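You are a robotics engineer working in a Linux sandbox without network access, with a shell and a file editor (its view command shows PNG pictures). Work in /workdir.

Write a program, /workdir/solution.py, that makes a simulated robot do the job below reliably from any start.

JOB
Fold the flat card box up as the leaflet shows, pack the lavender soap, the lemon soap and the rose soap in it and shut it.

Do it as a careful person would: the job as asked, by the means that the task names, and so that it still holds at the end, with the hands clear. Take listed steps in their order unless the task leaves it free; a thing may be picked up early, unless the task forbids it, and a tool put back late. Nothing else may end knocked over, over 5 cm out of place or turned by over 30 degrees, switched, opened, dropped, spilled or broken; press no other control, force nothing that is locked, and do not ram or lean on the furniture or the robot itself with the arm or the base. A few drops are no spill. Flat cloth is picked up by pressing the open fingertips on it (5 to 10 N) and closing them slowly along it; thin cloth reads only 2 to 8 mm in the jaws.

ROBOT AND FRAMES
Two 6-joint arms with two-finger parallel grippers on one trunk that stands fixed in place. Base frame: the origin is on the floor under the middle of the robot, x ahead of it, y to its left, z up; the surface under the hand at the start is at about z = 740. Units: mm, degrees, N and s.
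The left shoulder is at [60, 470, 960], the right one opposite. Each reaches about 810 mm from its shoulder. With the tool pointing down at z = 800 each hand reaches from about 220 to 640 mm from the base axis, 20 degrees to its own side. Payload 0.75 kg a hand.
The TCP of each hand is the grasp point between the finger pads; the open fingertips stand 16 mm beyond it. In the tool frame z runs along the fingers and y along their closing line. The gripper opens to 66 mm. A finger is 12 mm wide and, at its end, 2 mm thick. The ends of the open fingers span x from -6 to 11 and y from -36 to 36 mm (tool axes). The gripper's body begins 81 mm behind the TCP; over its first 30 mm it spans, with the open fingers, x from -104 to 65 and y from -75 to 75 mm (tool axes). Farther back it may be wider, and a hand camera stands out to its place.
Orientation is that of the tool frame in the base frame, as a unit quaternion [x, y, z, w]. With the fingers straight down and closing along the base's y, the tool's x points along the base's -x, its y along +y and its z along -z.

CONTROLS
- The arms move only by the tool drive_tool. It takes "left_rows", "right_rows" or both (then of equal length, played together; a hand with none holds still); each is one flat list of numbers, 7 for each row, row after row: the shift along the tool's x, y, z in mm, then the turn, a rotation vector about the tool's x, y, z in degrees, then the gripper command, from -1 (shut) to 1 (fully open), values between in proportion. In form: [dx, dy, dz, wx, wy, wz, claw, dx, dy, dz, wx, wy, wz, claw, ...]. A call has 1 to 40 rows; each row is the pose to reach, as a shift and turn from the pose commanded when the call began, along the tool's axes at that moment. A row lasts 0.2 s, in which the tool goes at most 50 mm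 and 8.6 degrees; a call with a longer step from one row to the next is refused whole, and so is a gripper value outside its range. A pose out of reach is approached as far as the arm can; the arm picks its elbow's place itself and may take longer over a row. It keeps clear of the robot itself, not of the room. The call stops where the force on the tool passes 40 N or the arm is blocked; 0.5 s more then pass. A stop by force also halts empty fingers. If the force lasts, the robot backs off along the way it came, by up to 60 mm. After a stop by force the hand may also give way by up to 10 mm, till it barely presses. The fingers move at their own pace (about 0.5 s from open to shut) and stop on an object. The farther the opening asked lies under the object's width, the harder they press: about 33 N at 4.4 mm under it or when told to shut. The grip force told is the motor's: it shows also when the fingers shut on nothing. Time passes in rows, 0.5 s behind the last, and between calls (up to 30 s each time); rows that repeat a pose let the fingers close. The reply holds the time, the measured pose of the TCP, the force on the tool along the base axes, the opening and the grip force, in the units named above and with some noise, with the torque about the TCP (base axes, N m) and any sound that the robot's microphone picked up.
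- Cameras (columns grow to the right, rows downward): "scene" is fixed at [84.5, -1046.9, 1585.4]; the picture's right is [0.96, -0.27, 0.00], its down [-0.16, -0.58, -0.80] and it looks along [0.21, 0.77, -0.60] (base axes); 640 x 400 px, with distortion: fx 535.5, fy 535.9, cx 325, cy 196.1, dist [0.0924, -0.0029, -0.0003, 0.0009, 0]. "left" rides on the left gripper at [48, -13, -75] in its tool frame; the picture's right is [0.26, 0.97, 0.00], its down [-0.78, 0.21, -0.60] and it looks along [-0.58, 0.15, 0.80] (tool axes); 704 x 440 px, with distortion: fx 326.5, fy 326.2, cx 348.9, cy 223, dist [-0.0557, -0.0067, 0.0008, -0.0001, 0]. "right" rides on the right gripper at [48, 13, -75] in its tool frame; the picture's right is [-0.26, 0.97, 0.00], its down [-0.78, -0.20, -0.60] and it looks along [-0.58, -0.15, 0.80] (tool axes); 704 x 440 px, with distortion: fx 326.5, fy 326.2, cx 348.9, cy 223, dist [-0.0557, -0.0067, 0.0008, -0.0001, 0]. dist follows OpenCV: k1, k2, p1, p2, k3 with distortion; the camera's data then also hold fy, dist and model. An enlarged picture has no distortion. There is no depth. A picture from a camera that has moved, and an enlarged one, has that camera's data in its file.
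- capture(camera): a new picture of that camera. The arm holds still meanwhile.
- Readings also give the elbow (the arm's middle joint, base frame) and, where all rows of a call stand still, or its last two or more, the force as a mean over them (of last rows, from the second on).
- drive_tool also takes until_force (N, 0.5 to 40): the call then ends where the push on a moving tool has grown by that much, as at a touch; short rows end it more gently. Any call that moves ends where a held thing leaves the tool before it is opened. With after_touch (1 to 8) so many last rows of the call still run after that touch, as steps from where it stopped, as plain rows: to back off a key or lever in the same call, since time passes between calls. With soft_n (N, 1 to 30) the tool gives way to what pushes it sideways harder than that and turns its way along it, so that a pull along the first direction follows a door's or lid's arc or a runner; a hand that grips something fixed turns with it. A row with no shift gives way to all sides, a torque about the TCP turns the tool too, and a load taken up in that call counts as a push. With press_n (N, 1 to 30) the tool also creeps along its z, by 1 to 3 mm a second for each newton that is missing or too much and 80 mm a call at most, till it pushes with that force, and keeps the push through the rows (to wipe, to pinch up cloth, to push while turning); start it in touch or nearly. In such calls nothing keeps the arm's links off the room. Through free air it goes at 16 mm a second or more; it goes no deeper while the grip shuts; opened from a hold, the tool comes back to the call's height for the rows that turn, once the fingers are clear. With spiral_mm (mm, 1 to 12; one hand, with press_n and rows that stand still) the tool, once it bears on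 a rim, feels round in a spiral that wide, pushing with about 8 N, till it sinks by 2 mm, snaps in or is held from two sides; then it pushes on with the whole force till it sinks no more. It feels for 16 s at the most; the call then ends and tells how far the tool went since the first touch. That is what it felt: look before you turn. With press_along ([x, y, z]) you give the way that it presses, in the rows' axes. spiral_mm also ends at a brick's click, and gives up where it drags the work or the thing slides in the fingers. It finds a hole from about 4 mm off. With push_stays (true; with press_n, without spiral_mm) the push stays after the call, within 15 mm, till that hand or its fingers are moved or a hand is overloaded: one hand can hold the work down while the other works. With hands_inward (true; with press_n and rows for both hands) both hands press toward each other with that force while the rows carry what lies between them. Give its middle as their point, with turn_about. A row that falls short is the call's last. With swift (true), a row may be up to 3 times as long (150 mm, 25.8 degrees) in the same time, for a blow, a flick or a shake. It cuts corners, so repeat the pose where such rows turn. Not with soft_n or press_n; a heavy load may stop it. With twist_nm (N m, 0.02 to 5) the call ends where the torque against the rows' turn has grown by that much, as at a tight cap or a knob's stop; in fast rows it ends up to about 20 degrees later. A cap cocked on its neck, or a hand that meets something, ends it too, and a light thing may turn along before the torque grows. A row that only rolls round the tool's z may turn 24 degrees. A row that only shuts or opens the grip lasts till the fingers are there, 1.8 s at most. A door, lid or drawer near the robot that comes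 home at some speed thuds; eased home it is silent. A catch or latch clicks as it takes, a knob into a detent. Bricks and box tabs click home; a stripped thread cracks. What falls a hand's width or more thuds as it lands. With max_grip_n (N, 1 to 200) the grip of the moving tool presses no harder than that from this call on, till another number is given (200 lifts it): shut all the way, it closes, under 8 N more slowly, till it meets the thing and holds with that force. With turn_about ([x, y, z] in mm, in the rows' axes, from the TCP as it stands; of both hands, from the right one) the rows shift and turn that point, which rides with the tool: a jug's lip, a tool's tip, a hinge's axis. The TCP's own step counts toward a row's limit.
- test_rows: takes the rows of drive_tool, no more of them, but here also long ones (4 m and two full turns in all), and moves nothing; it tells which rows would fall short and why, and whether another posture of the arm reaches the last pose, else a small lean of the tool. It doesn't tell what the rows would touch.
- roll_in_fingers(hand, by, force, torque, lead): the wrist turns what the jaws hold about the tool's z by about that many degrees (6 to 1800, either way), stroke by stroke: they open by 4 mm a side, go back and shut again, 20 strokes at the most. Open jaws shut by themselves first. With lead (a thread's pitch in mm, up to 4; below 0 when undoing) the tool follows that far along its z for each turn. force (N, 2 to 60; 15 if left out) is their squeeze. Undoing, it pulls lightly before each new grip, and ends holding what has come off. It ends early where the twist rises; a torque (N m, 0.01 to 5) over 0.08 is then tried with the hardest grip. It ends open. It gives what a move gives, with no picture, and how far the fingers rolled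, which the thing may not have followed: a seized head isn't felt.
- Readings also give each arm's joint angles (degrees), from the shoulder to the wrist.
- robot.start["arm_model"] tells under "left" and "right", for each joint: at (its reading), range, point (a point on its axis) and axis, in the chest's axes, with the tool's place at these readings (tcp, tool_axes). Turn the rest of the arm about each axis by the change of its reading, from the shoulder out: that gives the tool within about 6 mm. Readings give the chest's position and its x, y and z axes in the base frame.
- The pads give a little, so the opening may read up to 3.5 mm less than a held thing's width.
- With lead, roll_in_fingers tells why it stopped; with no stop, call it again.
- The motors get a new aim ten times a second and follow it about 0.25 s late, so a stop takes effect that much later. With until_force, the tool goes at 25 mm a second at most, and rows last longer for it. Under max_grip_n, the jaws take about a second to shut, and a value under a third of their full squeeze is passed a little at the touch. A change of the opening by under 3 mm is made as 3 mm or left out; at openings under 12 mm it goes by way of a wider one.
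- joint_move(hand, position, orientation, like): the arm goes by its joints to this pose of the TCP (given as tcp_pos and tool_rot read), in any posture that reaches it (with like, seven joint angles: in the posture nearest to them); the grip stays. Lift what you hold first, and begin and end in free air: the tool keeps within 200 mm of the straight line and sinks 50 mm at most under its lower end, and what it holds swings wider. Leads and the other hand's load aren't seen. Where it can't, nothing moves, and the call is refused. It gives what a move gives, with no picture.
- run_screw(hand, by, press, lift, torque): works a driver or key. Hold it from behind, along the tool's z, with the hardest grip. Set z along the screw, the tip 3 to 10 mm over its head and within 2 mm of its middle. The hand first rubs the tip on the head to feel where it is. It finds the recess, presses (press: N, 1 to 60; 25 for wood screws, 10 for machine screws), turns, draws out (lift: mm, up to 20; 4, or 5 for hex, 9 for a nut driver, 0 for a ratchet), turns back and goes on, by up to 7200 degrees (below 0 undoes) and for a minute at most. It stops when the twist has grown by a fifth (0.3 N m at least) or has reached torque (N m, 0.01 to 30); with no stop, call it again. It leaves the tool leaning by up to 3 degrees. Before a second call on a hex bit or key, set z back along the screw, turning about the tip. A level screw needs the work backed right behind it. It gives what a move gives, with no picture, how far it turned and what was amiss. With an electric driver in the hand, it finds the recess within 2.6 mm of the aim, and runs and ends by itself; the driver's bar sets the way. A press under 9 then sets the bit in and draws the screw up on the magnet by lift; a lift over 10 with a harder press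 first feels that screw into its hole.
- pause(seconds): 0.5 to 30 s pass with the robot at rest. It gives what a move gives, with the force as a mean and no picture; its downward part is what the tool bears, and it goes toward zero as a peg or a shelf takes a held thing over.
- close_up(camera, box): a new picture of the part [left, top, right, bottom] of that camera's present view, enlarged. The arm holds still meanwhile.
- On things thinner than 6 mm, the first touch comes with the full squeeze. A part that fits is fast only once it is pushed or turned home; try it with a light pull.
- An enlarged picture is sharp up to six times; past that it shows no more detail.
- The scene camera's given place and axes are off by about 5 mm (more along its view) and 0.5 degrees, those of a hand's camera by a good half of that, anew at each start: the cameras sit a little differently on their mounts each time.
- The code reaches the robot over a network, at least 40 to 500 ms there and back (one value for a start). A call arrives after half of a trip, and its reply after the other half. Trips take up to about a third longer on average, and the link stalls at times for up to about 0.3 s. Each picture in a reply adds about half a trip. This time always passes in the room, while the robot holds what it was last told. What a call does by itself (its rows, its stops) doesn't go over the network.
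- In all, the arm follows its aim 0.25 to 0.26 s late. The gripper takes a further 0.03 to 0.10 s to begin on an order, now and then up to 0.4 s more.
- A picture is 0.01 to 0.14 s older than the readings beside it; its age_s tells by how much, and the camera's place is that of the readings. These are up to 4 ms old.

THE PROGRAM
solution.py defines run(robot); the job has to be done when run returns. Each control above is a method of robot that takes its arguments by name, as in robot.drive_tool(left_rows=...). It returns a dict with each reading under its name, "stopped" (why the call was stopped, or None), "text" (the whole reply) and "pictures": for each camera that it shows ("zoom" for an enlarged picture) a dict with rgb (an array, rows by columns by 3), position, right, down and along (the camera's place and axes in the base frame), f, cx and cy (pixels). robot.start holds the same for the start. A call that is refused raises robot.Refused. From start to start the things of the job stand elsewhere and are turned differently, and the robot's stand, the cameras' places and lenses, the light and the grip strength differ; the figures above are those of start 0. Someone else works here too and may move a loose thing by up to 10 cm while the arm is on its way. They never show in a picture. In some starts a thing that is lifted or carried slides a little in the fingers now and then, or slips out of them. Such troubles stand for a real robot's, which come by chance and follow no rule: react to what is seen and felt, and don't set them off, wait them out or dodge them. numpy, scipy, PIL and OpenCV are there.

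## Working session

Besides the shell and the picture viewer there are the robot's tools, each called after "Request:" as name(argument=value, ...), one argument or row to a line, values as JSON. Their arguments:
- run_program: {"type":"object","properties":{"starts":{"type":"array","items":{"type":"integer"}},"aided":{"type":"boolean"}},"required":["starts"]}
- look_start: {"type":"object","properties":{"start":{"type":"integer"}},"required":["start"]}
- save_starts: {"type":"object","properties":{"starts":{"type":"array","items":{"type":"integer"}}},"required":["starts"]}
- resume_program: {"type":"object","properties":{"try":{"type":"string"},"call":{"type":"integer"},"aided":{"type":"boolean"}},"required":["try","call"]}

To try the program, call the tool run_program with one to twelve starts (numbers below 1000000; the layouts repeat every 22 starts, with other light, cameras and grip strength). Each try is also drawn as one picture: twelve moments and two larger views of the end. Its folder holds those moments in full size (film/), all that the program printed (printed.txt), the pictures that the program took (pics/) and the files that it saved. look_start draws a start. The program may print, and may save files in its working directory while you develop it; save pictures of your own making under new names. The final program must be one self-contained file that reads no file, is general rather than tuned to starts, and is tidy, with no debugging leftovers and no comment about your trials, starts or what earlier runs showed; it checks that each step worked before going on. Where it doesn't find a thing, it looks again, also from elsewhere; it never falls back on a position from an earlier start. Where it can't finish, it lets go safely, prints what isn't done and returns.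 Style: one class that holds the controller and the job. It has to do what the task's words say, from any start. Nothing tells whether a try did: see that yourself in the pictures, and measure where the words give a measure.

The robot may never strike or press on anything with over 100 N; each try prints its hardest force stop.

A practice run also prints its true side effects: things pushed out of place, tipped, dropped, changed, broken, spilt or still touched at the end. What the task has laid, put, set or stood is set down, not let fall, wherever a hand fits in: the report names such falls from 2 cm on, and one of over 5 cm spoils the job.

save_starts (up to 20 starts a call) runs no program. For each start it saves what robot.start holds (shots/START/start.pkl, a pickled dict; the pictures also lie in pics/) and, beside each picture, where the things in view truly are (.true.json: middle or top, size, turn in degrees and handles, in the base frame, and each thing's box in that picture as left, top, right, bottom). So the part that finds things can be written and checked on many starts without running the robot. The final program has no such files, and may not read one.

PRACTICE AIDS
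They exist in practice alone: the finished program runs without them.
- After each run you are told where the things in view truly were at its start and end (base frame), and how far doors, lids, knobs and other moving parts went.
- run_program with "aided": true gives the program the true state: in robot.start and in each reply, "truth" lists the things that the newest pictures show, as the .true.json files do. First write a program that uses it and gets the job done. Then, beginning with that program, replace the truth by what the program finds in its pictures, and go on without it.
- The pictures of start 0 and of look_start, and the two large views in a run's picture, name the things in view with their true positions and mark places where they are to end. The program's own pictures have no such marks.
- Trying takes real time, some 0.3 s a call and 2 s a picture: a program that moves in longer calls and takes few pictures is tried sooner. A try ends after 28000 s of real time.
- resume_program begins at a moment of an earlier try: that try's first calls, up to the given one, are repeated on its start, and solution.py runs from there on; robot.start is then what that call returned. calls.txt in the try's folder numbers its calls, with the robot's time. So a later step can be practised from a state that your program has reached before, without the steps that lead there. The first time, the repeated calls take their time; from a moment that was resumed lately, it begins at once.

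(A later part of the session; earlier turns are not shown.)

```bash
cd /workdir && cat src/1_geo.py src/2_ctl.py
```

```text
"""Folds a flat card box as its leaflet shows, packs three soaps in it and shuts it.

Poses are 4 x 4 matrices in mm, angles are in degrees. The box's own frame lies under the middle
of its floor, with y toward the front wall and z up.
"""
import heapq
import re
from collections import namedtuple
from itertools import product

import cv2
import numpy as np
from scipy.ndimage import distance_transform_edt, map_coordinates
from scipy.optimize import least_squares
from scipy.spatial.transform import Rotation


def rotation(axis, degrees):
    c, s = np.cos(np.radians(degrees)), np.sin(np.radians(degrees))
    i, j = (axis + 1) % 3, (axis + 2) % 3
    m = np.zeros(np.shape(degrees) + (4, 4))
    m[..., 3, 3] = m[..., axis, axis] = 1
    m[..., i, i] = m[..., j, j] = c
    m[..., j, i], m[..., i, j] = s, -s
    return m


def rx(degrees):
    return rotation(0, degrees)


def ry(degrees):
    return rotation(1, degrees)


def rz(degrees):
    return rotation(2, degrees)


def shift(x, y, z):
    m = np.eye(4)
    m[:3, 3] = x, y, z
    return m


inv = np.linalg.inv


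def apply(pose, points):
    return np.asarray(points, float) @ np.swapaxes(pose[..., :3, :3], -1, -2) + (
        pose[..., None, :3, 3] if np.ndim(points) > 1 else pose[..., :3, 3])


def unit(v):
    return v / (np.linalg.norm(v, axis=-1, keepdims=True) + 1e-9)


def to_vector(pose):
    """A pose as shift and rotation vector."""
    return np.r_[pose[:3, 3], Rotation.from_matrix(pose[:3, :3]).as_rotvec(degrees=True)]


def to_pose(vector):
    pose = shift(*vector[:3])
    pose[:3, :3] = cv2.Rodrigues(np.radians(vector[3:6]))[0]
    return pose


def blend(a, b, t):
    return a @ to_pose(t * to_vector(inv(a) @ b))


def heading(v):
    return np.degrees(np.arctan2(v[..., 1], v[..., 0]))


def pointing(azimuth, tilt, roll):
    """The tool's orientation when it points down, tilted toward an azimuth."""
    return rz(azimuth) @ ry(180 - tilt) @ rz(roll)


def distance_map(blocked):
    """Each square's distance from the blocked ones, below zero among them."""
    return (distance_transform_edt(~blocked) - distance_transform_edt(blocked)) * CELL


# The arms.
HANDS = ('left', 'right')
OTHER = {'left': 'right', 'right': 'left'}
SIGN = {'left': -1, 'right': 1}
SHOULDER = {'left': np.array([60, 470, 960.]), 'right': np.array([60, -470, 960.])}
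UPPER_ARM, FOREARM, WRIST = (59.55, 0, 300), 300, 199.7
JOINT_MIN = np.array([-175, -104, 2, -175, -105, -175.])
JOINT_MAX = np.array([175, 70, 178, 175, 126, 175.])
JOINT_FRICTION = np.array([.23, .75, .55, .2, .2, .4])      # degrees by which a joint trails
JOINT_STIFFNESS = np.array([1.33, 4.3, 3.7, 1.05, 1.25, .5])  # N m per degree
PLATE_FRONT, PLATE_BOTTOM, PLATE_TOP = 171, 773, 833        # the plate that carries the arms
TIP = np.array([2.5, 0, 16.])                               # between the fingertips, tool frame
OPEN = 66.

# Spheres (x, y, z, radius) that fill a finger and the rest of a hand, in the tool frame.
FINGER = np.array([(2.5, 1.5, 12, 4), (-.5, 3.5, 5, 4.5), (5.5, 3.5, 5, 4.5), (-3, 6, -5, 6), (7, 6, -5, 6),
                   (-6, 9, -16, 8), (9, 9, -16, 8), (-10, 12, -28, 10), (12, 12, -28, 10),
                   (-14, 15, -42, 12), (15, 15, -42, 12), (-17, 16, -58, 13), (17, 16, -58, 13)])
PALM = np.array([(x, y, -90, 18) for x in (-7, 7) for y in (-61, -37, -12, 12, 37, 61)]
                + [(55, -13, -86, 18), (55, 13, -86, 18), (32, 0, -103, 22), (-92, 0, -118, 35),
                   (-52, 0, -122, 24), (-4, -14, -115, 33), (-4, 14, -115, 33)])
CUFF = np.array([(0, 0, z, 38) for z in (-152, -180, -205)])
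FINGERS = np.stack([FINGER, FINGER * [1, -1, 1, 1]], 1).reshape(-1, 4)
SLEEVE = np.array([(0, 0, z, 36) for z in range(0, FOREARM, 45)])      # in the forearm's frame
ARM = np.array([(0, 0, 190, 42), (0, 0, 245, 42), (0, 0, 300, 42)])     # in the upper arm's frame
RADII = np.vstack([FINGERS, PALM, CUFF, SLEEVE, ARM])[:, 3]

# The table, and a map of it in small squares.
TABLE, TALLEST, CELL = 740., 280., 5.
MAP = np.stack(np.meshgrid(np.arange(-100, 900, CELL), np.arange(-800, 800, CELL), TABLE, indexing='ij'), -1)[:, :, 0]

# The card: each panel with its parent, its hinge's middle, the heading from the hinge to the
# panel's far edge, and its outline, all as they lie in the flat blank.
CARD = 3.
Panel = namedtuple('Panel', 'parent hinge heading outline')


def both_halves(half):
    return half + [(-x, y) for x, y in reversed(half)]


def mirrored_pair(name, parent, hinge, head, outline):
    return {name + end: Panel(parent and parent.replace('*', end), (s * hinge[0], hinge[1]),
                              90 + s * (head - 90), [(s * x, y) for x, y in outline[::s]])
            for end, s in (('+', 1), ('-', -1))}


PANELS = {
    'floor': Panel(None, (0, 0), 0, both_halves([(91.5, -96.5), (91.5, 96.5)])),
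    **mirrored_pair('side', 'floor', (91.5, 0), 0, [(91.5, -93), (139.2, -93), (139.2, 93), (91.5, 93)]),
    **mirrored_pair('front ear', 'side*', (115, 93), 90,
                    [(94.3, 93), (137.3, 93), (137.3, 133.3), (127.2, 153.2), (94.3, 153.2)]),
    **mirrored_pair('back ear', 'side*', (115, -93.5), -90,
                    [(94.3, -148), (127.3, -148), (137.3, -128), (137.3, -93), (94.3, -93)]),
    'front wall': Panel('floor', (0, 96.5), 90, both_halves([(92.5, 96.5), (92.5, 144.5)])),
    'wall top': Panel('front wall', (0, 144.5), 90, both_halves([(88.7, 144.5), (88.5, 151.5)])),
    'inner wall': Panel('wall top', (0, 151.5), 90, both_halves([
        (88.4, 151.5), (85.9, 197.3), (67.7, 197.3), (66, 200.3), (34, 200.3), (32.3, 197.3)])),
    'back wall': Panel('floor', (0, -96.5), -90, both_halves([(91.3, -145), (91.3, -96.5)])),
    'lid': Panel('back wall', (0, -145), -90, both_halves([(87.5, -327), (87.5, -145)])),
    **mirrored_pair('wing', 'lid', (87.3, -240), 0,
                    [(87.5, -319.8), (126.7, -304.8), (126.7, -194.5), (121.8, -184), (116.1, -174),
                     (110, -165), (103, -157.2), (95, -151.9), (87.5, -150.3)]),
    'flap': Panel('lid', (0, -327), -90, both_halves([(70.3, -366.6), (81.5, -327)])),
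}
NAMES = list(PANELS)
# A hinge's frame has x toward the panel's far edge and y along the crease.
HINGE = {n: shift(*p.hinge, CARD / 2) @ rz(p.heading) for n, p in PANELS.items()}
LOCAL = {n: apply(inv(HINGE[n]), [(x, y, CARD / 2) for x, y in p.outline]) for n, p in PANELS.items()}
LENGTH = {n: LOCAL[n][:, 0].max() for n in NAMES}
EXTENT = np.array([[LOCAL[n].min(0), LOCAL[n].max(0)] for n in NAMES])
LINK = {n: inv(HINGE[p.parent]) @ HINGE[n] for n, p in PANELS.items() if p.parent}
# Panels that hang on one another, and how much each crease bends while the first stays below ELASTIC degrees.
CHAINS = {'front wall': {'front wall': 1, 'wall top': .9, 'inner wall': .85},
          'back wall': {'back wall': 1, 'lid': .85, 'flap': .2}}
ELASTIC = 12.
INNER_EDGE = 45.8       # the inner wall's length beside its tabs
FLOOR_SPOTS = list(product(range(-60, 61, 30), repeat=2))


def rim_samples():
    """Points along the panels' edges: panel number, point, direction along the edge and out of it."""
    found = []
    for number, name in enumerate(NAMES):
        for a, b in zip(LOCAL[name], np.roll(LOCAL[name], -1, 0)):
            along = unit(b - a)
            found += [(number, a + along * t, along, np.cross(along, [0, 0, 1]))
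                      for t in np.arange(2.5, np.linalg.norm(b - a) - 2, 4)]
    return [np.array(column) for column in zip(*found)]


RIM_PANEL, RIM_POINT, RIM_ALONG, RIM_OUT = rim_samples()

# The soaps: their size, the board's thickness, and the hue of their ends against their white band,
# as a heading in the plane of red over green and blue over green.
SOAP, BOARD, LIFT = np.array([75, 46, 22.]), 10., 65.
SLOTS = [shift(x, y, CARD + SOAP[2]) @ rz(turn) for x, y, turn in (
    (35, -46, 90), (-35, -46, 90), (0, 34, 0), (-35, 40, 90), (35, 40, 90), (0, 40, 90), (0, -46, 90), (0, -40, 0))]
HUES = {'lavender': 59, 'lemon': -85, 'rose': 12}

# A picture without distortion, its camera, and its pixels sorted by colour.
View = namedtuple('View', 'rgb lens pose warmth table card')
# A waypoint: the tool's pose, the opening, and the force that the fingertips are to exert.
Way = namedtuple('Way', 'pose gap force', defaults=[(0., 0., 0.)])
# A waypoint in the box's frame, with its speed (none: a rest), the hinges' angles there, the
# direction in which a lag is to be made up by more force, the limit of the jaws' squeeze, and the
# angle by which the other hand tips the box forward meanwhile.
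Key = namedtuple('Key', 'pose gap force speed angles track squeeze tip',
                 defaults=[(0., 0., 0.), 60., {}, None, 200., 0.])
# A step: its optional lists of keys, each with the spots to hold the floor at (none: the box is held
# by a wall), and the panels that move.
Step = namedtuple('Step', 'options moving')
# One way of doing a step: the working hand and its keys, and how the other hand holds the card.
Plan = namedtuple('Plan', 'margin hand keys hold pinch')
UP = np.array([0, 0, 1.])


def tip_at(point, orientation, gap=0., finger=0):
    """The tool's pose that puts one fingertip (+1 or -1), or the spot between them, at a point."""
    pose = orientation.copy()
    pose[..., :3, 3] = point - orientation[..., :3, :3] @ (TIP + [0, finger * gap / 2, 0])
    return pose


# Ways to grip a soap, tilted along it and leaning across it, and how awkward each is.
GRIPS, GRIP_EFFORTS = map(np.array, zip(*[
    (rz(end) @ tip_at([0, 0, 6.5 + abs(lean) / 4 - SOAP[2]], rx(lean) @ pointing(0, tilt, flip)), tilt + 3 * abs(lean))
    for tilt, lean, end, flip in product((0, 14, 25, 34), (0, 7, -7, 13, -13), (0, 180), (0, 180))]))


class Trouble(Exception):
    """A step could not be made as planned."""


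class BoxPacker:
    """The controller of the two arms and the job."""

    def __init__(self, robot):
        self.robot = robot
        self.joints = {}                                    # as read
        self.read(robot.start)
        self.offset = {h: np.zeros(6) for h in HANDS}       # true joint angles less those read
        self.mount0 = {h: inv(self.fk(h, self.joints[h])) @ self.camera_pose(robot.start['pictures'][h])
                       for h in HANDS}
        self.mount = dict(self.mount0)
        self.optics = {h: (self.lens(robot.start['pictures'][h]), robot.start['pictures'][h]['rgb'].shape[1::-1])
                       for h in HANDS}
        self.aim = dict(self.joints)                        # where the joints are wanted
        self.commanded = {h: self.fk(h, self.joints[h]) for h in HANDS}
        self.unsure = set()                                 # hands whose commanded pose a stop has changed
        self.slip = {h: np.zeros(6) for h in HANDS}         # which way each joint moved last
        self.gap = {h: OPEN for h in HANDS}
        self.force = {h: np.zeros(3) for h in HANDS}
        self.holding = {}                                   # the poses in which hands hold the card
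        self.pinching = dict.fromkeys(HANDS, False)         # whether they do so by a wall
        self.box = shift(0, 0, TABLE)
        self.angles = dict.fromkeys(NAMES, 0.)
        self.room = self.tall = None
        self.soaps = {}                                     # the poses of their tops, as last seen
        self.packed = {}                                    # the same in the box's frame, once they lie in it
        self.random = np.random.default_rng(0)

    # ------------------------------------------------------------------ kinematics

    @staticmethod
    def links(hand, q):
        """The frames of the six joints and of the tool."""
        s = SIGN[hand]
        frames = [shift(*SHOULDER[hand]) @ rz(s * q[..., 0])]
        for step in (ry(q[..., 1]), shift(*UPPER_ARM) @ ry(q[..., 2]), shift(0, 0, FOREARM) @ rz(s * q[..., 3]),
                     ry(q[..., 4]), rz(s * q[..., 5]), shift(0, 0, WRIST)):
            frames.append(frames[-1] @ step)
        return frames

    def fk(self, hand, q):
        return self.links(hand, q)[-1]

    @staticmethod
    def ik(hand, pose):
        """Joint angles with the elbow up and the wrist bent down; NaN where out of reach."""
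        s, upper = SIGN[hand], np.linalg.norm(UPPER_ARM)
        wrist = pose[..., :3, 3] - pose[..., :3, 2] * WRIST - SHOULDER[hand]
        cos = ((wrist ** 2).sum(-1) - upper ** 2 - FOREARM ** 2) / (2 * upper * FOREARM)
        bend = np.arccos(np.where(abs(cos) <= 1, cos, np.nan))
        crank = np.arctan2(UPPER_ARM[0], UPPER_ARM[2])
        q2 = np.degrees(np.arctan2(np.hypot(wrist[..., 0], wrist[..., 1]), wrist[..., 2]) - crank
                        - np.arctan2(FOREARM * np.sin(bend), upper + FOREARM * np.cos(bend)))
        q3 = np.degrees(bend + crank)
        w = ry(-q2 - q3) @ rz(-heading(wrist)) @ pose
        return np.stack([s * heading(wrist), q2, q3, s * heading(w[..., :2, 2]),
                         np.degrees(np.arccos(np.clip(w[..., 2, 2], -1, 1))),
                         s * heading(w[..., 2, :2] * [-1, 1])], -1)

    def yielding(self, hand, q, force):
        """How far the soft joints give under a force that the fingertips exert."""
        frames, s = self.links(hand, q), SIGN[hand]
        axes = np.stack([k * f[..., :3, i] for f, i, k in zip(frames, (2, 1, 1, 2, 1, 2), (s, 1, 1, s, 1, s))], -2)
        arms = apply(frames[-1], TIP)[..., None, :] - np.stack([f[..., :3, 3] for f in frames[:6]], -2)
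        return (np.cross(axes, arms) * np.asarray(force)[..., None, :]).sum(-1) / 1000 / JOINT_STIFFNESS

    @staticmethod
    def sag(q):
        return np.array([0, -.43 - np.sin(np.radians(q[1] + 11.2)), -.55, 0, 0, 0])

    def tool(self, hand):
        """Where the tool truly is."""
        return self.fk(hand, self.joints[hand] + self.offset[hand])

    def wanted(self, hand):
        return self.aim[hand] + self.offset[hand]

    # ------------------------------------------------------------------ driving the arms

    def read(self, reply):
        self.reply = reply
        for hand in HANDS:
            coarse = np.delete(np.array(reply[hand + '_joint angles'], float), 2)
            pose = shift(*reply[hand + '_tcp_pos'])
            pose[:3, :3] = Rotation.from_quat(reply[hand + '_tool_rot']).as_matrix()
            fine = self.ik(hand, pose)
            self.joints[hand] = fine if abs(fine - coarse).max() < 1 else coarse

    def settle(self, hand, q):
        """Commands true joint angles outright, so that the commanded pose is known again."""
        q = q - self.offset[hand]
        pose = self.fk(hand, q + self.sag(q))
        self.read(self.robot.joint_move(hand=hand, position=list(pose[:3, 3]), like=list(np.insert(q, 2, 0)),
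                                        orientation=list(Rotation.from_matrix(pose[:3, :3]).as_quat())))
        self.commanded[hand], self.aim[hand], self.force[hand] = pose, q, np.zeros(3)
        self.slip[hand] = np.clip((q - self.joints[hand]) / JOINT_FRICTION, -1, 1)
        self.unsure.discard(hand)

    def move(self, paths, speed=60., turn=30., **options):
        """Moves each hand in straight lines through its waypoints, all hands in step."""
        now = {h: Way(self.fk(h, self.wanted(h)), self.gap[h], self.force[h]) for h in paths}
        rows = []
        for k in range(max(map(len, paths.values()))):
            goal = {h: path[min(k, len(path) - 1)] for h, path in paths.items()}
            steps = 1
            for h in paths:
                d = to_vector(inv(now[h].pose) @ goal[h].pose)
                steps = max(steps, 5 * np.linalg.norm(d[:3]) / speed, 5 * np.linalg.norm(d[3:]) / turn,
                            abs(goal[h].gap - now[h].gap) / 20,
                            np.linalg.norm(np.subtract(goal[h].force, now[h].force)) / 2.5)
            for t in np.linspace(0, 1, int(np.ceil(steps - .01)) + 1)[1:]:
                rows.append({h: (self.ik(h, blend(now[h].pose, goal[h].pose, t)),
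                                 now[h].gap + t * (goal[h].gap - now[h].gap),
                                 now[h].force + t * np.subtract(goal[h].force, now[h].force)) for h in paths})
            now = goal
        self.play(rows, **options)

    def play(self, rows, **options):
        """Drives through rows of (true joint angles, opening, force), making up for sag, friction and give."""
        hands = list(rows[0])
        if not all(((q > JOINT_MIN) & (q < JOINT_MAX)).all() for row in rows for q, _, _ in row.values()):
            raise Trouble('a move is out of reach')
        goals = []
        for row in rows:
            goals.append({})
            for h, (true, self.gap[h], self.force[h]) in row.items():
                q = true - self.offset[h]
                self.slip[h] = np.clip(self.slip[h] + (q - self.aim[h]) / .08, -1, 1)
                self.aim[h] = q
                goals[-1][h] = self.fk(h, q + self.sag(q) + JOINT_FRICTION * self.slip[h]
                                       + self.yielding(h, true, self.force[h])), self.gap[h]
        while goals:
            goals = self.drive(goals, options)

    def drive(self, goals, options):
        """Sends as many rows of (commanded pose, opening) as one call takes, and returns the others."""
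        hands, last, rows = list(goals[0]), self.commanded, []
        for goal in goals:
            d = np.array([to_vector(inv(last[h]) @ goal[h][0]) for h in hands])
            parts = int(max(np.linalg.norm(d[:, :3], axis=1).max() / 48, np.linalg.norm(d[:, 3:], axis=1).max() / 8.3))
            rows += [{h: (blend(last[h], goal[h][0], t), goal[h][1]) for h in hands}
                     for t in np.linspace(0, 1, parts + 2)[1:]]
            last = {h: goal[h][0] for h in hands}
        flat = {h + '_rows': [round(float(v), 4) for row in rows[:40] for v in
                              (*to_vector(inv(self.commanded[h]) @ row[h][0]), np.clip(2 * row[h][1] / OPEN - 1, -1, 1))]
                for h in hands}
        self.read(self.robot.drive_tool(**flat, **options))
        why = self.reply['stopped'] or next((v for k, v in self.reply.items() if 'out of reach' in k), None)
        if not why:
            self.commanded.update({h: rows[:40][-1][h][0] for h in hands})
            return rows[40:]
        self.commanded.update({h: self.fk(h, self.joints[h] + .7 * self.sag(self.joints[h])) for h in hands})
        self.unsure.update(hands)
        if slipped := re.search(r'row (\d+).*left the tool', why):
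            return rows[int(slipped[1]):] or rows[-1:]
        for h in hands:
            self.aim[h], self.force[h] = self.joints[h], np.zeros(3)
        raise Trouble(why)

    # ------------------------------------------------------------------ keeping clear

    def panel_frames(self, box=None, **angles):
        """Each panel's frame: its hinge's frame, turned with the panel."""
        angles = {**self.angles, **angles}
        frames = {'floor': (self.box if box is None else box) @ HINGE['floor']}
        for name in NAMES[1:]:
            frames[name] = frames[PANELS[name].parent] @ LINK[name] @ ry(-angles[name])
        return frames

    def spheres(self, hand, q, gap):
        """Centres and radii of spheres that fill an arm: fingers, palm, then the links."""
        frames = self.links(hand, q)
        own = np.vstack([FINGERS, PALM, CUFF])
        spread = np.zeros((len(own), 3))
        spread[:len(FINGERS), 1] = np.sign(FINGERS[:, 1]) / 2
        centres = apply(frames[-1], own[:, :3] + spread * np.asarray(gap)[..., None, None])
        return np.concatenate([centres, apply(frames[2], SLEEVE[:, :3]), apply(frames[1], ARM[:, :3])], -2), RADII

    def off_robot(self, hand, q):
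        """How far an arm keeps from the robot's plate and its own shoulder, truly and as the robot reckons."""
        centres, radii = self.spheres(hand, np.array([q, q - self.offset[hand]]), OPEN)
        ahead = centres[..., 0] - PLATE_FRONT
        above = np.maximum(centres[..., 2] - PLATE_TOP, PLATE_BOTTOM - centres[..., 2])
        plate = np.hypot(np.maximum(ahead, 0), np.maximum(above, 0)) + np.minimum(np.maximum(ahead, above), 0)
        plate[1] -= 4
        shoulder = np.linalg.norm(centres - np.clip(centres, SHOULDER[hand] - 130 * UP, SHOULDER[hand]), axis=-1) - 90
        return (np.minimum(plate, shoulder) - radii).min((0, -1))

    def clearance(self, hand, q, gap, panels=None, tips=0):
        """How far an arm keeps from the robot, the table, things on it and the given panels.

        So many spheres at the fingers' ends may touch the table and the panels."""
        centres, radii = self.spheres(hand, q, gap)
        height = centres[..., 2] - self.box[2, 3]
        room = np.maximum(self.lookup(self.tall, centres) + np.maximum(height - 60, 0) / 4, height - TALLEST)
        room[..., tips:] = np.minimum(room, height)[..., tips:]
        for pose in self.soaps.values():
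            room[..., tips:] = np.minimum(room, self.off_soap(pose, centres))[..., tips:]
        for name, frame in (panels or {}).items():
            local, (low, high) = apply(inv(frame), centres[..., tips:, :]), EXTENT[NAMES.index(name)]
            room[..., tips:] = np.minimum(room[..., tips:], np.linalg.norm(
                local - np.clip(local, low, high), axis=-1) - CARD / 2)
        return np.minimum((room - radii).min(-1), self.off_robot(hand, q))

    @staticmethod
    def off_soap(top, points):
        return np.linalg.norm(np.maximum(abs(apply(inv(top), points) + SOAP[2] / 2 * UP) - SOAP / 2, 0), axis=-1)

    @staticmethod
    def between(a, b, links_only=False):
        """The room between the spheres of two arms."""
        a, b = a.astype(np.float32), b.astype(np.float32)
        square = (a ** 2).sum(-1)[..., None] + (b ** 2).sum(-1)[..., None, :] - 2 * a @ np.swapaxes(b, -1, -2)
        room = np.sqrt(np.maximum(square, 0)) - (RADII + RADII[:, None]).astype(np.float32)
        if links_only:
            room[..., :len(FINGERS) + len(PALM), :len(FINGERS) + len(PALM)] = np.inf
        return room.min((-1, -2))

    def apart(self, hand, q, gap):
        """How far an arm keeps from the other one."""
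        other = OTHER[hand]
        return self.between(self.spheres(hand, q, gap)[0], self.spheres(other, self.wanted(other), self.gap[other])[0])

    @staticmethod
    def ease(q):
        """How far joint angles keep from their limits and from awkward postures, scaled to compare with mm."""
        low, high = np.array([-120, -90, 26, -140, 14, -172]), np.array([120, 68, 172, 140, 122, 172])
        return np.nan_to_num((np.minimum(q - low, high - q) * [2, 4, 1.5, 1, 1.2, 2]).min(-1), nan=-99)

    def travel(self, hand, way):
        """Takes a free hand to a waypoint by a path in joint space that touches nothing."""
        if hand in self.unsure:
            self.settle(hand, self.wanted(hand))
        panels, start, goal = self.panel_frames(), self.wanted(hand), self.ik(hand, way.pose)

        def room(q, gap):
            return np.minimum(self.clearance(hand, q, gap, panels), self.apart(hand, q, gap))

        if self.gap[hand] != way.gap and room(start, way.gap) < min(12, room(start, self.gap[hand]) - 1):
            gap = self.gap[hand]
        else:
            gap = way.gap
        ends = room(np.array([start, goal]), gap) - 3
        nodes = [start, goal, self.ik(hand, self.park_pose(hand))]
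        for q, rise in product((start, goal), (50, 110, 200)):
            nodes.append(self.ik(hand, shift(0, 0, rise) @ self.fk(hand, q)))
        nodes = np.array(nodes)
        nodes = np.vstack([nodes, nodes[self.random.integers(len(nodes), size=120)]
                           + self.random.normal(size=(120, 6)) * [15, 15, 15, 15, 15, 50]])
        usable = (self.ease(nodes) > 0) & (room(nodes, gap) > 20)
        usable[:2] = True
        nodes = nodes[usable]

        def free(a, b):
            q = np.linspace(nodes[a], nodes[b], int(abs(nodes[a] - nodes[b]).max() / 2) + 3)
            middles = self.fk(hand, q)[:, :3, 3]
            needed = np.min([end + np.linalg.norm(middles - self.fk(hand, nodes[i])[:3, 3], axis=1) / 8
                             for i, end in enumerate(ends)], axis=0)
            return (room(q, gap) > np.minimum(needed, 20)).all()

        def length(a, b):
            return np.linalg.norm((nodes[a] - nodes[b]) * [2, 2, 1.5, 1, 1, 1]) + 10

        queue, seen = [(0., 0., [0])], set()
        while queue:
            _, cost, path = heapq.heappop(queue)
            if path[-1] in seen or len(path) > 1 and not free(*path[-2:]):
                continue
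            if path[-1] == 1:
                break
            seen.add(path[-1])
            for n in set(range(len(nodes))) - seen:
                more = cost + length(path[-1], n)
                heapq.heappush(queue, (more + length(n, 1), more, path + [n]))
        else:
            raise Trouble(f'the {hand} hand finds no free path')
        rows = []
        for a, b in zip(nodes[path], nodes[path[1:]]):
            poses = self.fk(hand, np.linspace(a, b, 11))
            d = np.array([to_vector(step) for step in inv(poses[:-1]) @ poses[1:]])
            steps = max(np.linalg.norm(d[:, :3], axis=1).max() / 4.2, np.linalg.norm(d[:, 3:], axis=1).max() / .75)
            rows += [*np.linspace(a, b, int(steps) + 2)[1:], b]
        self.play([{hand: (q, gap, np.zeros(3))} for q in rows] + [{hand: (goal, way.gap, np.zeros(3))}])

    @staticmethod
    def park_pose(hand):
        return shift(340, -440 * SIGN[hand], 1060) @ pointing(10 * SIGN[hand], 0, 0)

    def park(self, *hands):
        """Takes hands out of the way, the higher one first."""
        for hand in sorted(hands, key=lambda hand: -self.tool(hand)[2, 3]):
            if abs(self.wanted(hand) - self.ik(hand, self.park_pose(hand))).max() > 1:
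                self.travel(hand, Way(self.park_pose(hand), self.gap[hand]))

    @staticmethod
    def lookup(grid, points):
        """A map's values under points."""
        index = np.moveaxis(np.nan_to_num(points[..., :2] - MAP[0, 0, :2]), -1, 0) / CELL
        return map_coordinates(grid, index, order=1, mode='nearest')
```

```bash
cd /workdir && cat src/3_vis.py src/4_plan.py
```

```text
    # ------------------------------------------------------------------ seeing

    @staticmethod
    def camera_pose(picture):
        pose = shift(*picture['position'])
        pose[:3, :3] = np.transpose([picture['right'], picture['down'], picture['along']])
        return pose

    @staticmethod
    def lens(picture):
        return np.array([[picture['f'], 0, picture['cx']], [0, picture.get('fy', picture['f']), picture['cy']],
                         [0, 0, 1]])

    def develop(self, picture, pose):
        """Straightens a picture and tells the green table from the tan card, whatever the colour cast."""
        lens = self.lens(picture)
        rgb = cv2.undistort(np.ascontiguousarray(picture['rgb']), lens, np.array(picture.get('dist', np.zeros(5))))
        rgb = cv2.GaussianBlur(rgb.astype(np.float32), (0, 0), .7)
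        red, green, blue = np.moveaxis(rgb, -1, 0)
        warmth, yellowness = (red - green) / (red + green + 1), (green - blue) / (green + blue + 1)
        plain = (yellowness > .045) & (yellowness < .3) & (green > .5 * np.percentile(green, 85))
        warmth -= np.percentile(warmth[plain], 8) if plain.any() else 0
        return View(rgb, lens, pose, warmth, plain & (warmth < .03), plain & (warmth > .04) & (warmth < .22))

    def capture(self, camera):
        picture = self.robot.capture(camera=camera)['pictures'][camera]
        if camera not in HANDS:
            return self.develop(picture, self.camera_pose(picture))
        self.joints[camera] = self.ik(camera, self.camera_pose(picture) @ inv(self.mount0[camera]))
        return self.develop(picture, self.tool(camera) @ self.mount[camera])

    @staticmethod
    def project(lens, pose, points):
        local = apply(inv(pose), points)
        return local[..., :2] / np.maximum(local[..., 2:], 10) * lens.diagonal()[:2] + lens[:2, 2]

    @staticmethod
    def sample(image, pixels):
        return map_coordinates(image.astype(np.float32), [pixels[..., 1], pixels[..., 0]], order=1)

    def from_above(self, view, image):
        """An image of a view, laid on the map of the table."""
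        return self.sample(image, self.project(view.lens, view.pose, MAP.reshape(-1, 3))).reshape(MAP.shape[:2])

    def footprint(self, box, eye=1e6 * UP):
        """The squares of the map that the card hides from an eye."""
        covered = np.zeros(MAP.shape[:2], np.uint8)
        for name, frame in self.panel_frames(box).items():
            rays = apply(frame, LOCAL[name]) - eye
            corners = eye + rays * (box[2, 3] - eye[2]) / np.minimum(rays[:, 2:], -30)
            cv2.fillPoly(covered, [np.round((corners - MAP[0, 0])[:, 1::-1] / CELL * 16).astype(np.int32)], 1, shift=4)
        return covered > 0

    def find_card(self, views, headings):
        """The pose in which the card's outline best parts card from table in these views, and how well."""
        seen = sum(self.from_above(v, v.card) - self.from_above(v, v.table) for v in views).clip(-1, 1)
        middle, half, found = np.array(MAP.shape[:2]) // 2, 85, []
        eye = views[0].pose[:3, 3] - self.box[:3, 3] + MAP[tuple(middle)]
        for turn in headings:
            depth = distance_map(~self.footprint(shift(*MAP[tuple(middle)]) @ rz(turn), eye))
            depth = depth[middle[0] - half:middle[0] + half + 1, middle[1] - half:middle[1] + half + 1]
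            pattern = np.where(abs(depth) < 35, np.sign(depth), .1 * (depth > 0))
            score = cv2.filter2D(seen, -1, pattern, borderType=cv2.BORDER_CONSTANT) / abs(pattern).sum()
            best = np.unravel_index(score.argmax(), score.shape)
            found.append((score[best], turn, *MAP[best][:2]))
        score, turn, x, y = max(found)
        return shift(x, y, self.box[2, 3]) @ rz(turn), score

    def rim(self, frames, points=RIM_POINT, chosen=slice(None)):
        """Points given in the frames of the rim's panels, in the base frame."""
        return apply(np.array(list(frames.values()))[RIM_PANEL[chosen]], points[:, None])[:, 0]

    def silhouette(self, view, frames):
        """The rim's samples on the card's silhouette: numbers, points, pixels and outward normals."""
        def pixels(points):
            return self.project(view.lens, view.pose, self.rim(frames, points))

        middle, face = pixels(RIM_POINT), np.array([0, 0, CARD / 2])
        normals = unit((pixels(RIM_POINT + RIM_ALONG) - middle)[:, ::-1] * [1, -1])
        normals *= np.sign(((pixels(RIM_POINT + RIM_OUT) - middle) * normals).sum(1))[:, None]
        points = RIM_POINT + face * np.sign(((pixels(RIM_POINT + face) - middle) * normals).sum(1))[:, None]
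        covered = np.zeros(view.warmth.shape, np.uint8)
        for name, frame in frames.items():
            corners = self.project(view.lens, view.pose, apply(frame, np.vstack([LOCAL[name] + face,
                                                                                 LOCAL[name] - face])))
            cv2.fillConvexPoly(covered, cv2.convexHull(np.round(corners).astype(np.int32)), 1)
        places = pixels(points)
        free = sum(self.sample(covered, places + step * normals) for step in (3, 6)) == 0
        chosen = np.flatnonzero(free & (places > 0).all(1) & (places < covered.shape[::-1]).all(1))
        return chosen, points[chosen], places[chosen], normals[chosen]

    def borders(self, view, frames, reach):
        """Pairs the silhouette's samples with borders of card and table within reach."""
        chosen, points, places, normals = self.silhouette(view, frames)
        steps = np.arange(-reach - 4, reach + 4.1, .5)
        lines = places[:, None] + normals[:, None] * steps[:, None]
        warmth = self.sample(view.warmth, lines)
        drop = (warmth[:, 6:-10] - warmth[:, 10:-6]) * (
            self.sample(view.card, lines[:, :-16]) * self.sample(view.table, lines[:, 16:]) > .5)
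        best, row = drop[:, 1:-1].argmax(1) + 1, np.arange(len(drop))
        before, peak, after = (drop[row, best + k] for k in (-1, 0, 1))
        offsets = steps[best + 8] + np.clip((before - after) / (4 * (before - 2 * peak + after) - 1e-9), -.25, .25)
        good = peak > .015
        return chosen[good], points[good], (places + normals * offsets[:, None])[good], normals[good]

    def fit_card(self, views, box, leeway, hinges=(), reaches=(24, 14, 8, 4, 3)):
        """Fits the box's pose and the hinges whose angles are given to its silhouette in views.

        leeway says how far the pose may stray in each of its six ways.
        Returns the pose, the angles and the number of samples that agree."""
        guess = np.r_[np.zeros(6), [hinges[name] for name in hinges]]
        spread, x, errors = np.r_[leeway, np.full(len(hinges), 15)], guess, np.zeros(0)

        def frames(x):
            return self.panel_frames(box @ to_pose(x[:6]), **dict(zip(hinges, x[6:])))

        def residuals(x):
            placed = frames(x)
            return np.concatenate([((self.project(v.lens, v.pose, self.rim(placed, points, chosen)) - pixels)
                                    * normals).sum(1) for v, (chosen, points, pixels, normals) in zip(views, pairs)])

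        for reach in reaches:
            pairs = [self.borders(view, frames(x), reach) for view in views]
            soft = max(reach / 6, .5)
            x = least_squares(lambda x: np.r_[np.arcsinh(residuals(x) / soft) * 2, (x - guess) / spread * 3], x,
                              loss='cauchy' if reach < 20 else 'linear', f_scale=3, x_scale=spread, max_nfev=12).x
            errors = residuals(x)
        return box @ to_pose(x[:6]), dict(zip(hinges, x[6:])), (abs(errors) < 1.2).sum()

    def viewpoints(self, hand, points, near=210, far=330, count=2000):
        """Free postures in which a hand's camera faces points, and the share of them that each sees."""
        middle, uniform, other = points.mean(0), self.random.uniform, OTHER[hand]
        poses = pointing(heading(middle - SHOULDER[hand]) + uniform(-75, 75, count), uniform(0, 55, count),
                         uniform(-170, 170, count))
        cameras = poses @ self.mount[hand]
        gaze = unit(cameras[:, :3, 2] - uniform(0, .3, (count, 1)) * cameras[:, :3, 1])
        poses[:, :3, 3] = (middle + uniform(-30, 30, (count, 3)) - gaze * uniform(near, far, (count, 1))
                           - cameras[:, :3, 3])
        q = self.ik(hand, poses)
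        q = q[(self.ease(q) > 8) & (gaze[:, 2] < -.65)]
        q = q[np.minimum(self.clearance(hand, q, OPEN, self.panel_frames()), self.apart(hand, q, OPEN)) > 35]
        cameras, (lens, size) = self.fk(hand, q) @ self.mount[hand], self.optics[hand]
        pixels = self.project(lens, cameras, points)
        seen = ((pixels > 10) & (pixels < np.subtract(size, 10))).all(-1)
        eyes = cameras[:, None, :3, 3]
        rays = points - eyes
        seen &= (eyes + rays * (PLATE_TOP - eyes[..., 2:]) / rays[..., 2:])[..., 0] > PLATE_FRONT
        seen &= points[:, 0] > PLATE_FRONT
        seen &= (pixels[..., 1] < .62 * size[1]) | (abs(pixels[..., 0] / size[0] - .5) < .1)
        own, radii = self.spheres(hand, q, OPEN)
        for centres, sizes in ((own[:, :len(FINGERS)], radii[:len(FINGERS)] + 3),
                               self.spheres(other, self.wanted(other), self.gap[other])):
            along = np.maximum(unit(rays) @ np.swapaxes(centres - eyes, -1, -2), 0)
            seen &= (((centres - eyes) ** 2).sum(-1)[:, None] - along ** 2 > sizes ** 2).all(-1)
        return q, seen.mean(1)

    def outer_rim(self):
        """Some points of the card's silhouette as seen from straight above."""
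        frames = self.panel_frames()
        points = self.rim(frames)
        return points[self.lookup(distance_map(~self.footprint(self.box)), points) < 6][::5]

    def survey(self, hand, count=7):
        """Pictures of the flat blank from postures that differ much: the joints' readings, views and fits."""
        q, share = self.viewpoints(hand, self.outer_rim())
        q = q[share > .7 * share.max(initial=0)]
        if len(q) < count:
            raise Trouble('the blank cannot be seen well enough')
        chosen = [q[q[:, 5].argmin()]]
        while len(chosen) < count:
            chosen.append(q[np.linalg.norm((q[:, None] - chosen) * [2, 1.5, 1, 1, 1, .6], axis=-1).min(1).argmax()])
        found = []
        for posture in sorted(chosen, key=lambda posture: posture[5]):
            self.travel(hand, Way(self.fk(hand, posture), OPEN))
            view = self.capture(hand)
            box, _ = self.find_card([view], heading(self.box[:3, 0]) + np.arange(-12, 13, 3))
            box, _, agreeing = self.fit_card([view], box, [100, 100, 50, 20, 20, 30], reaches=(36, 24, 14, 8, 4, 3, 3))
            if agreeing > 80:
                found.append((hand, self.joints[hand], view, inv(view.pose) @ box))
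        if len(found) < 4:
            raise Trouble('the blank is not where it seemed to be')
        self.park(hand)
        return found

    def calibrate(self, sightings, touches=()):
        """Finds the joints' offsets, the cameras' mounts and the blank's pose that explain what was seen and felt."""
        ahead, start = shift(0, 0, 150), self.box

        def unpack(x):
            self.box = start @ shift(*x[:3]) @ rz(x[3])
            for hand, (offset, mount) in zip(HANDS, x[4:].reshape(2, 2, 6)):
                self.offset[hand], self.mount[hand] = offset, self.mount0[hand] @ to_pose(mount)

        def residuals(x):
            unpack(x)
            errors = [to_vector(inv(self.fk(h, q + self.offset[h]) @ self.mount[h] @ ahead) @ self.box
                                @ inv(sighted) @ ahead) * [2, 2, 2, 8, 8, 8] for h, q, _, sighted in sightings]
            heights = [apply(self.fk(h, q + self.offset[h]), TIP)[2] - self.box[2, 3] - CARD for h, q in touches]
            return np.r_[np.ravel(errors), np.multiply(heights, 5), x[4:] / np.tile([1, 1, 1, 2, 2, 2, 3, 3, 4, .4, .4, .4], 2),
                         (self.box[2, 3] - TABLE) / 3]

        fit = least_squares(residuals, np.zeros(28), loss='soft_l1', f_scale=2)
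        unpack(fit.x)
        return np.median(abs(fit.fun[:6 * len(sightings)]))

    def map_table(self, views):
        """Maps the free top of the table, and the tall white leaflet on it."""
        free, white = self.footprint(self.box), np.zeros(MAP.shape[:2], bool)
        for view in views:
            low, high = view.rgb.min(-1), view.rgb.max(-1)
            free |= self.from_above(view, view.table) > .9
            white |= self.from_above(view, ~view.table & ~view.card & (low > .75 * high)
                                     & (low > .6 * np.percentile(high, 85))) > .5
        free = distance_map(distance_map(free) < 12) < -12
        top = cv2.fillConvexPoly(np.zeros(free.shape, np.uint8),
                                 cv2.convexHull(np.argwhere(free)[:, ::-1].astype(np.int32)), 1) > 0
        self.room = distance_map(~free & ~(top & (MAP[..., 0] < PLATE_FRONT + 15)))
        white = distance_map(distance_map(white & ~free) < 30) < -30
        broad = distance_map(distance_map(white) < -65) < 100
        self.tall = distance_map(broad & ~free & (MAP[..., 0] > PLATE_FRONT + 100) & (distance_map(top) < 120))

    def get_bearings(self):
        """Finds the blank, learns the true places of hands and cameras from it, and maps the table."""
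        views = [self.develop(p, self.camera_pose(p)) for p in [self.robot.start['pictures']['scene']]]
        for hand in HANDS:
            self.settle(hand, self.ik(hand, self.park_pose(hand)))
        views.append(self.capture('scene'))
        self.box, score = self.find_card(views, range(0, 360, 4))
        if score < .3:
            self.box, score = self.find_card(views + [self.capture(hand) for hand in HANDS], range(0, 360, 4))
        self.tall = distance_map((distance_map(self.footprint(self.box)) > 90) & (MAP[..., 0] > PLATE_FRONT + 100))
        sightings = self.survey('right') + self.survey('left')
        error = self.calibrate(sightings)
        if error > 2:
            raise Trouble('the cameras do not agree on where the blank lies')
        views += [view._replace(pose=self.box @ inv(sighted)) for _, _, view, sighted in sightings]
        self.map_table(views)
        self.calibrate(sightings, [(hand, self.touch_floor(hand)) for hand in HANDS])
        return views, sightings, error

    # ------------------------------------------------------------------ choosing how to do a step

    def postures(self, hand, poses, gaps, forces, panels=None, tips=6):
        """For poses in the base frame: the joints' true and commanded angles, and the margin that they leave."""
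        q = self.ik(hand, poses)
        margin = self.ease(q)
        commanded, good = q.copy(), margin > 0
        gaps, forces = np.broadcast_to(gaps, margin.shape), np.broadcast_to(forces, margin.shape + (3,))
        commanded[good] += self.yielding(hand, q[good], forces[good])
        margin[good] = np.min([margin[good], self.ease(commanded[good]) + 15, self.off_robot(hand, commanded[good]),
                               self.clearance(hand, q[good], gaps[good], panels, tips)], axis=0)
        return q, commanded, margin

    def card_room(self, box, **angles):
        """How far the card keeps from the robot's plate and from the things on the table."""
        points = self.rim(self.panel_frames(box, **angles))
        above = np.maximum(points[:, 2] - PLATE_TOP, PLATE_BOTTOM - points[:, 2] + box[2, 3] - TABLE + 4)
        plate = np.maximum(points[:, 0] - PLATE_FRONT, 4 * above)
        beside = np.where(points[:, 2] < box[2, 3] + 40, self.lookup(self.room, points), self.lookup(self.tall, points))
        return min(plate.min(), beside.min() + 8)

    def presses(self, hand, box, spots, count, tilt=50):
        """Random poses within reach, the steepest first, in which shut fingers press on spots of the box's floor."""
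        uniform, tries = self.random.uniform, 8 * count
        points = apply(box, [(x, y, CARD) for x, y in spots])[self.random.integers(len(spots), size=tries)]
        outward = heading(points - SHOULDER[hand])
        sway = uniform(-1, 1, tries) * uniform(60, 180, tries)
        poses = tip_at(points, pointing(outward + sway, uniform(0, tilt, tries), sway + uniform(-180, 180, tries)))
        poses = poses[self.ease(self.ik(hand, poses)) > 8][:count]
        return poses[poses[:, 2, 2].argsort()]

    @staticmethod
    def bracing(force, pinch, tip=0.):
        """The force with which one hand holds the card against the other's."""
        return np.multiply(force, [-1, -1, 0]) * (.9 if tip else .6) - (0 if tip else 18 if pinch else 22) * UP

    def holds(self, hand, box, spots, keys, moving):
        """Poses in which a hand may hold the card down during keys: poses, margins, true and commanded spheres."""
        poses = self.presses(hand, box, spots, 400) if spots else box @ self.wall_grips()
        if box is self.box and hand in self.holding and self.pinching[hand] != bool(spots) and (not spots or min(
                np.linalg.norm(apply(inv(box) @ self.holding[hand], TIP)[:2] - spots, axis=1)) < 22):
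            poses = np.concatenate([[self.holding[hand]], poses])
        force = box[:3, :3] @ self.bracing(max((key.force for key in keys), key=np.linalg.norm), not spots)
        q, commanded, margin = self.postures(hand, poses, 0 if spots else 36, force, self.panel_frames(box),
                                             10 if spots else 14)
        for key in keys[::3]:
            panels = {name: frame for name, frame in self.panel_frames(box, **key.angles).items() if name in moving}
            good = margin > 0
            margin[good] = np.minimum(margin[good], self.clearance(hand, q[good], 0, panels, 10))
        good = margin > 0
        return (inv(box) @ poses[good], margin[good], self.spheres(hand, q[good], 0)[0],
                self.spheres(hand, commanded[good], OPEN)[0])

    def best_plan(self, box, step, enough=10.):
        """The first way of doing a step that leaves enough margin, or else the widest."""
        best, options = Plan(0., None, None, None, False), step.options
        card = min(self.card_room(box, **key.angles) for key in options[0][0][::2])
        still = {name: frame for name, frame in self.panel_frames(box).items() if name not in step.moving}
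        poses, gaps, forces = (np.array([[key[i] for key in keys] for keys, _ in options]) for i in range(3))
        for hand in sorted(HANDS, key=lambda hand: hand in self.holding) if card > 0 else ():
            reached = np.flatnonzero(self.ease(self.ik(hand, box @ poses)).min(1) > best.margin)
            q, commanded, margins = self.postures(hand, box @ poses[reached], gaps[reached],
                                                  forces[reached] @ box[:3, :3].T, still)
            margins, known = np.minimum(margins.min(1), min(card, enough)), {}
            for i in np.argsort(-margins, kind='stable')[:40]:
                keys, spots = options[reached[i]]
                if margins[i] <= best.margin:
                    break
                if str(spots) not in known:
                    known[str(spots)] = self.holds(OTHER[hand], box, spots, keys, step.moving)
                holds, room, true, pressed = known[str(spots)]
                own, forced = self.spheres(hand, q[i], gaps[reached[i]])[0], self.spheres(hand, commanded[i], OPEN)[0]
                live = np.arange(len(holds))
                room = np.minimum(room, margins[i])
                for k in np.roll(range(len(keys)), 6)[::2]:
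                    room[live] = np.min([room[live], self.between(true[live], own[k]) - 6,
                                         self.between(pressed[live], forced[k], links_only=True)], axis=0)
                    live = live[room[live] > best.margin]
                if len(live):
                    pick = live[room[live].argmax()]
                    best = Plan(room[pick], hand, keys, holds[pick], not spots)
            if best.margin >= enough:
                break
        return best

    # ------------------------------------------------------------------ working on the card

    def press(self, hand, pose, force=22.):
        """Sets shut fingers down in a pose given in the box's frame, and presses."""
        pose = self.box @ pose
        self.travel(hand, Way(shift(0, 0, 25) @ pose, 0))
        self.move({hand: [Way(shift(0, 0, 3) @ pose, 0)]})
        self.move({hand: [Way(pose, 0, -2 * UP), Way(pose, 0, -force * UP)]}, speed=15)
        self.holding[hand], self.pinching[hand] = pose, False

    def pinch(self, hand, pose):
        """Takes an upright wall from above, in a pose given in the box's frame."""
        pose = self.box @ pose
        self.travel(hand, Way(shift(0, 0, 50) @ pose, 36))
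        self.move({hand: [Way(pose, 36), Way(pose, 0), Way(pose, 0)]}, max_grip_n=200)
        self.holding[hand], self.pinching[hand] = pose, True

    def let_go(self, *hands):
        """Takes hands that hold the card off it."""
        for hand in hands or HANDS:
            if self.holding.pop(hand, None) is not None:
                pose, (gap, rise) = self.tool(hand), (30, 50) if self.pinching[hand] else (0, 25)
                self.move({hand: [Way(pose, 0), Way(pose, gap), Way(shift(0, 0, rise) @ pose, gap)]})

    def touch_floor(self, hand):
        """The joints' readings with the fingertips resting on the box's floor."""
        poses = self.presses(hand, self.box, [(30, 0), (30, 50), (-30, 50)], 400, tilt=35)
        margin = self.postures(hand, poses, 0, np.zeros(3), tips=10)[2] - 200 * poses[:, 2, 2]
        self.press(hand, inv(self.box) @ poses[margin.argmax()], force=6)
        joints = self.joints[hand]
        self.let_go()
        self.park(hand)
        return joints

    def follow(self, hand, keys, limit=8.):
        """Takes a hand through keys while the other braces the card; returns the lag at each tracked key."""
        other, turn, extra, lags, pending, braces = OTHER[hand], self.box[:3, :3], 0., [], [], []
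        for key, following in zip(keys, keys[1:] + [None]):
            if not key.speed:
                self.read(self.robot.pause(seconds=4))
                continue
            track = np.zeros(3) if key.track is None else turn @ key.track
            pending.append(Way(self.box @ key.pose, key.gap, turn @ key.force + extra * track))
            if other in self.holding:
                pivot = self.box @ shift(0, np.sign(key.tip) * PANELS['front wall'].hinge[1], 0)
                braces.append(Way(pivot @ rx(-key.tip) @ inv(pivot) @ self.holding[other], 0,
                                  self.bracing(pending[-1].force, self.pinching[other], key.tip)))
            if key.track is None and following and (following.speed, following.squeeze) == (key.speed, key.squeeze):
                continue
            self.move({hand: pending, other: braces} if braces else {hand: pending}, key.speed, max_grip_n=key.squeeze)
            if key.track is not None:
                q, tip = self.wanted(hand), apply(pending[-1].pose, TIP)
                give = (apply(self.fk(hand, q + self.yielding(hand, q, track)), TIP) - tip) @ track
                lags.append((tip - apply(self.tool(hand), TIP)) @ track)
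                extra = np.clip(extra + .8 * lags[-1] / give, -limit / 4, limit)
            self.note(hand, key, extra)
            pending, braces = [], []
        return lags

    def note(self, hand, key, extra):
        pass

    def perform(self, plan, look=True):
        other = OTHER[plan.hand]
        self.let_go(plan.hand)
        if other not in self.holding or abs(self.holding[other] - self.box @ plan.hold).max() > .01:
            self.let_go(other)
            if min(self.apart(other, np.array([self.wanted(other), self.ik(other, self.box @ plan.hold)]), OPEN)) < 60:
                self.park(*HANDS if self.tool(other)[2, 3] > self.tool(plan.hand)[2, 3] else [plan.hand])
            (self.pinch if plan.pinch else self.press)(other, plan.hold)
        if look:
            self.look(plan.hand)
        self.travel(plan.hand, Way(self.box @ plan.keys[0].pose, plan.keys[0].gap))
        return self.follow(plan.hand, plan.keys)

    def view_from(self, hand, points, judge=None, **limits):
        """Takes a free hand to where its camera sees points well, and takes a picture."""
        q, share = self.viewpoints(hand, points, **limits)
        if not len(q):
            raise Trouble('there is no place to look from')
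        merit = share - np.linalg.norm((q - self.wanted(hand)) * [2, 2, 1.5, 1, 1, 1], axis=1) / 1200
        if judge:
            merit += judge((self.fk(hand, q) @ self.mount[hand])[:, :3, 3])
        self.travel(hand, Way(self.fk(hand, q[merit.argmax()]), OPEN))
        return self.capture(hand)

    def locate(self, view, hinge=None):
        """Corrects the box's pose, and one hinge's angle, from a view; returns the number of samples that agree."""
        leeway, guesses = [15, 15, .3, .1, .1, 4], [{}]
        if hinge:
            guesses = [{hinge: max(0, self.angles[hinge] + more)} for more in (0, -10, 10, -20, -32, -48, -70, -180)]
        fits = [self.fit_card([view], self.box, leeway, guess, (10, 6, 4, 3)) for guess in guesses]
        self.angles.update(max(fits, key=lambda fit: fit[2])[1])
        found = self.find_card([view], heading(self.box[:3, 0]) + np.arange(-30, 31, 3))[0]
        fits += [self.fit_card([view], box, leeway, {hinge: self.angles[hinge]} if hinge else {})
                 for box in (self.box, found)]
        box, angles, agreeing = max(fits, key=lambda fit: fit[2])
        self.box = shift(*box[:2, 3], self.box[2, 3]) @ rz(heading(box[:3, 0]))
        self.angles.update(angles)
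        return agreeing

    def look(self, hand, hinge=None):
        """Looks at the card with a free hand; a wall is seen from within, so that its edge stands against the table."""
        def from_within(eyes):
            local = apply(inv(self.panel_frames()[hinge]), eyes) - [LENGTH[hinge], 0, 0]
            return -np.maximum(abs(heading(local[:, ::2]) - 28) - 14, 0) / 40

        points = self.outer_rim()
        if hinge:
            own = np.isin(RIM_PANEL, [NAMES.index(name) for name in CHAINS.get(hinge, [hinge])])
            points = np.vstack([points[::2], *(self.rim(self.panel_frames(**{hinge: angle}))[own][::5]
                                               for angle in (0, self.angles[hinge]))])
        return self.locate(self.view_from(hand, points, hinge and from_within), hinge)
```

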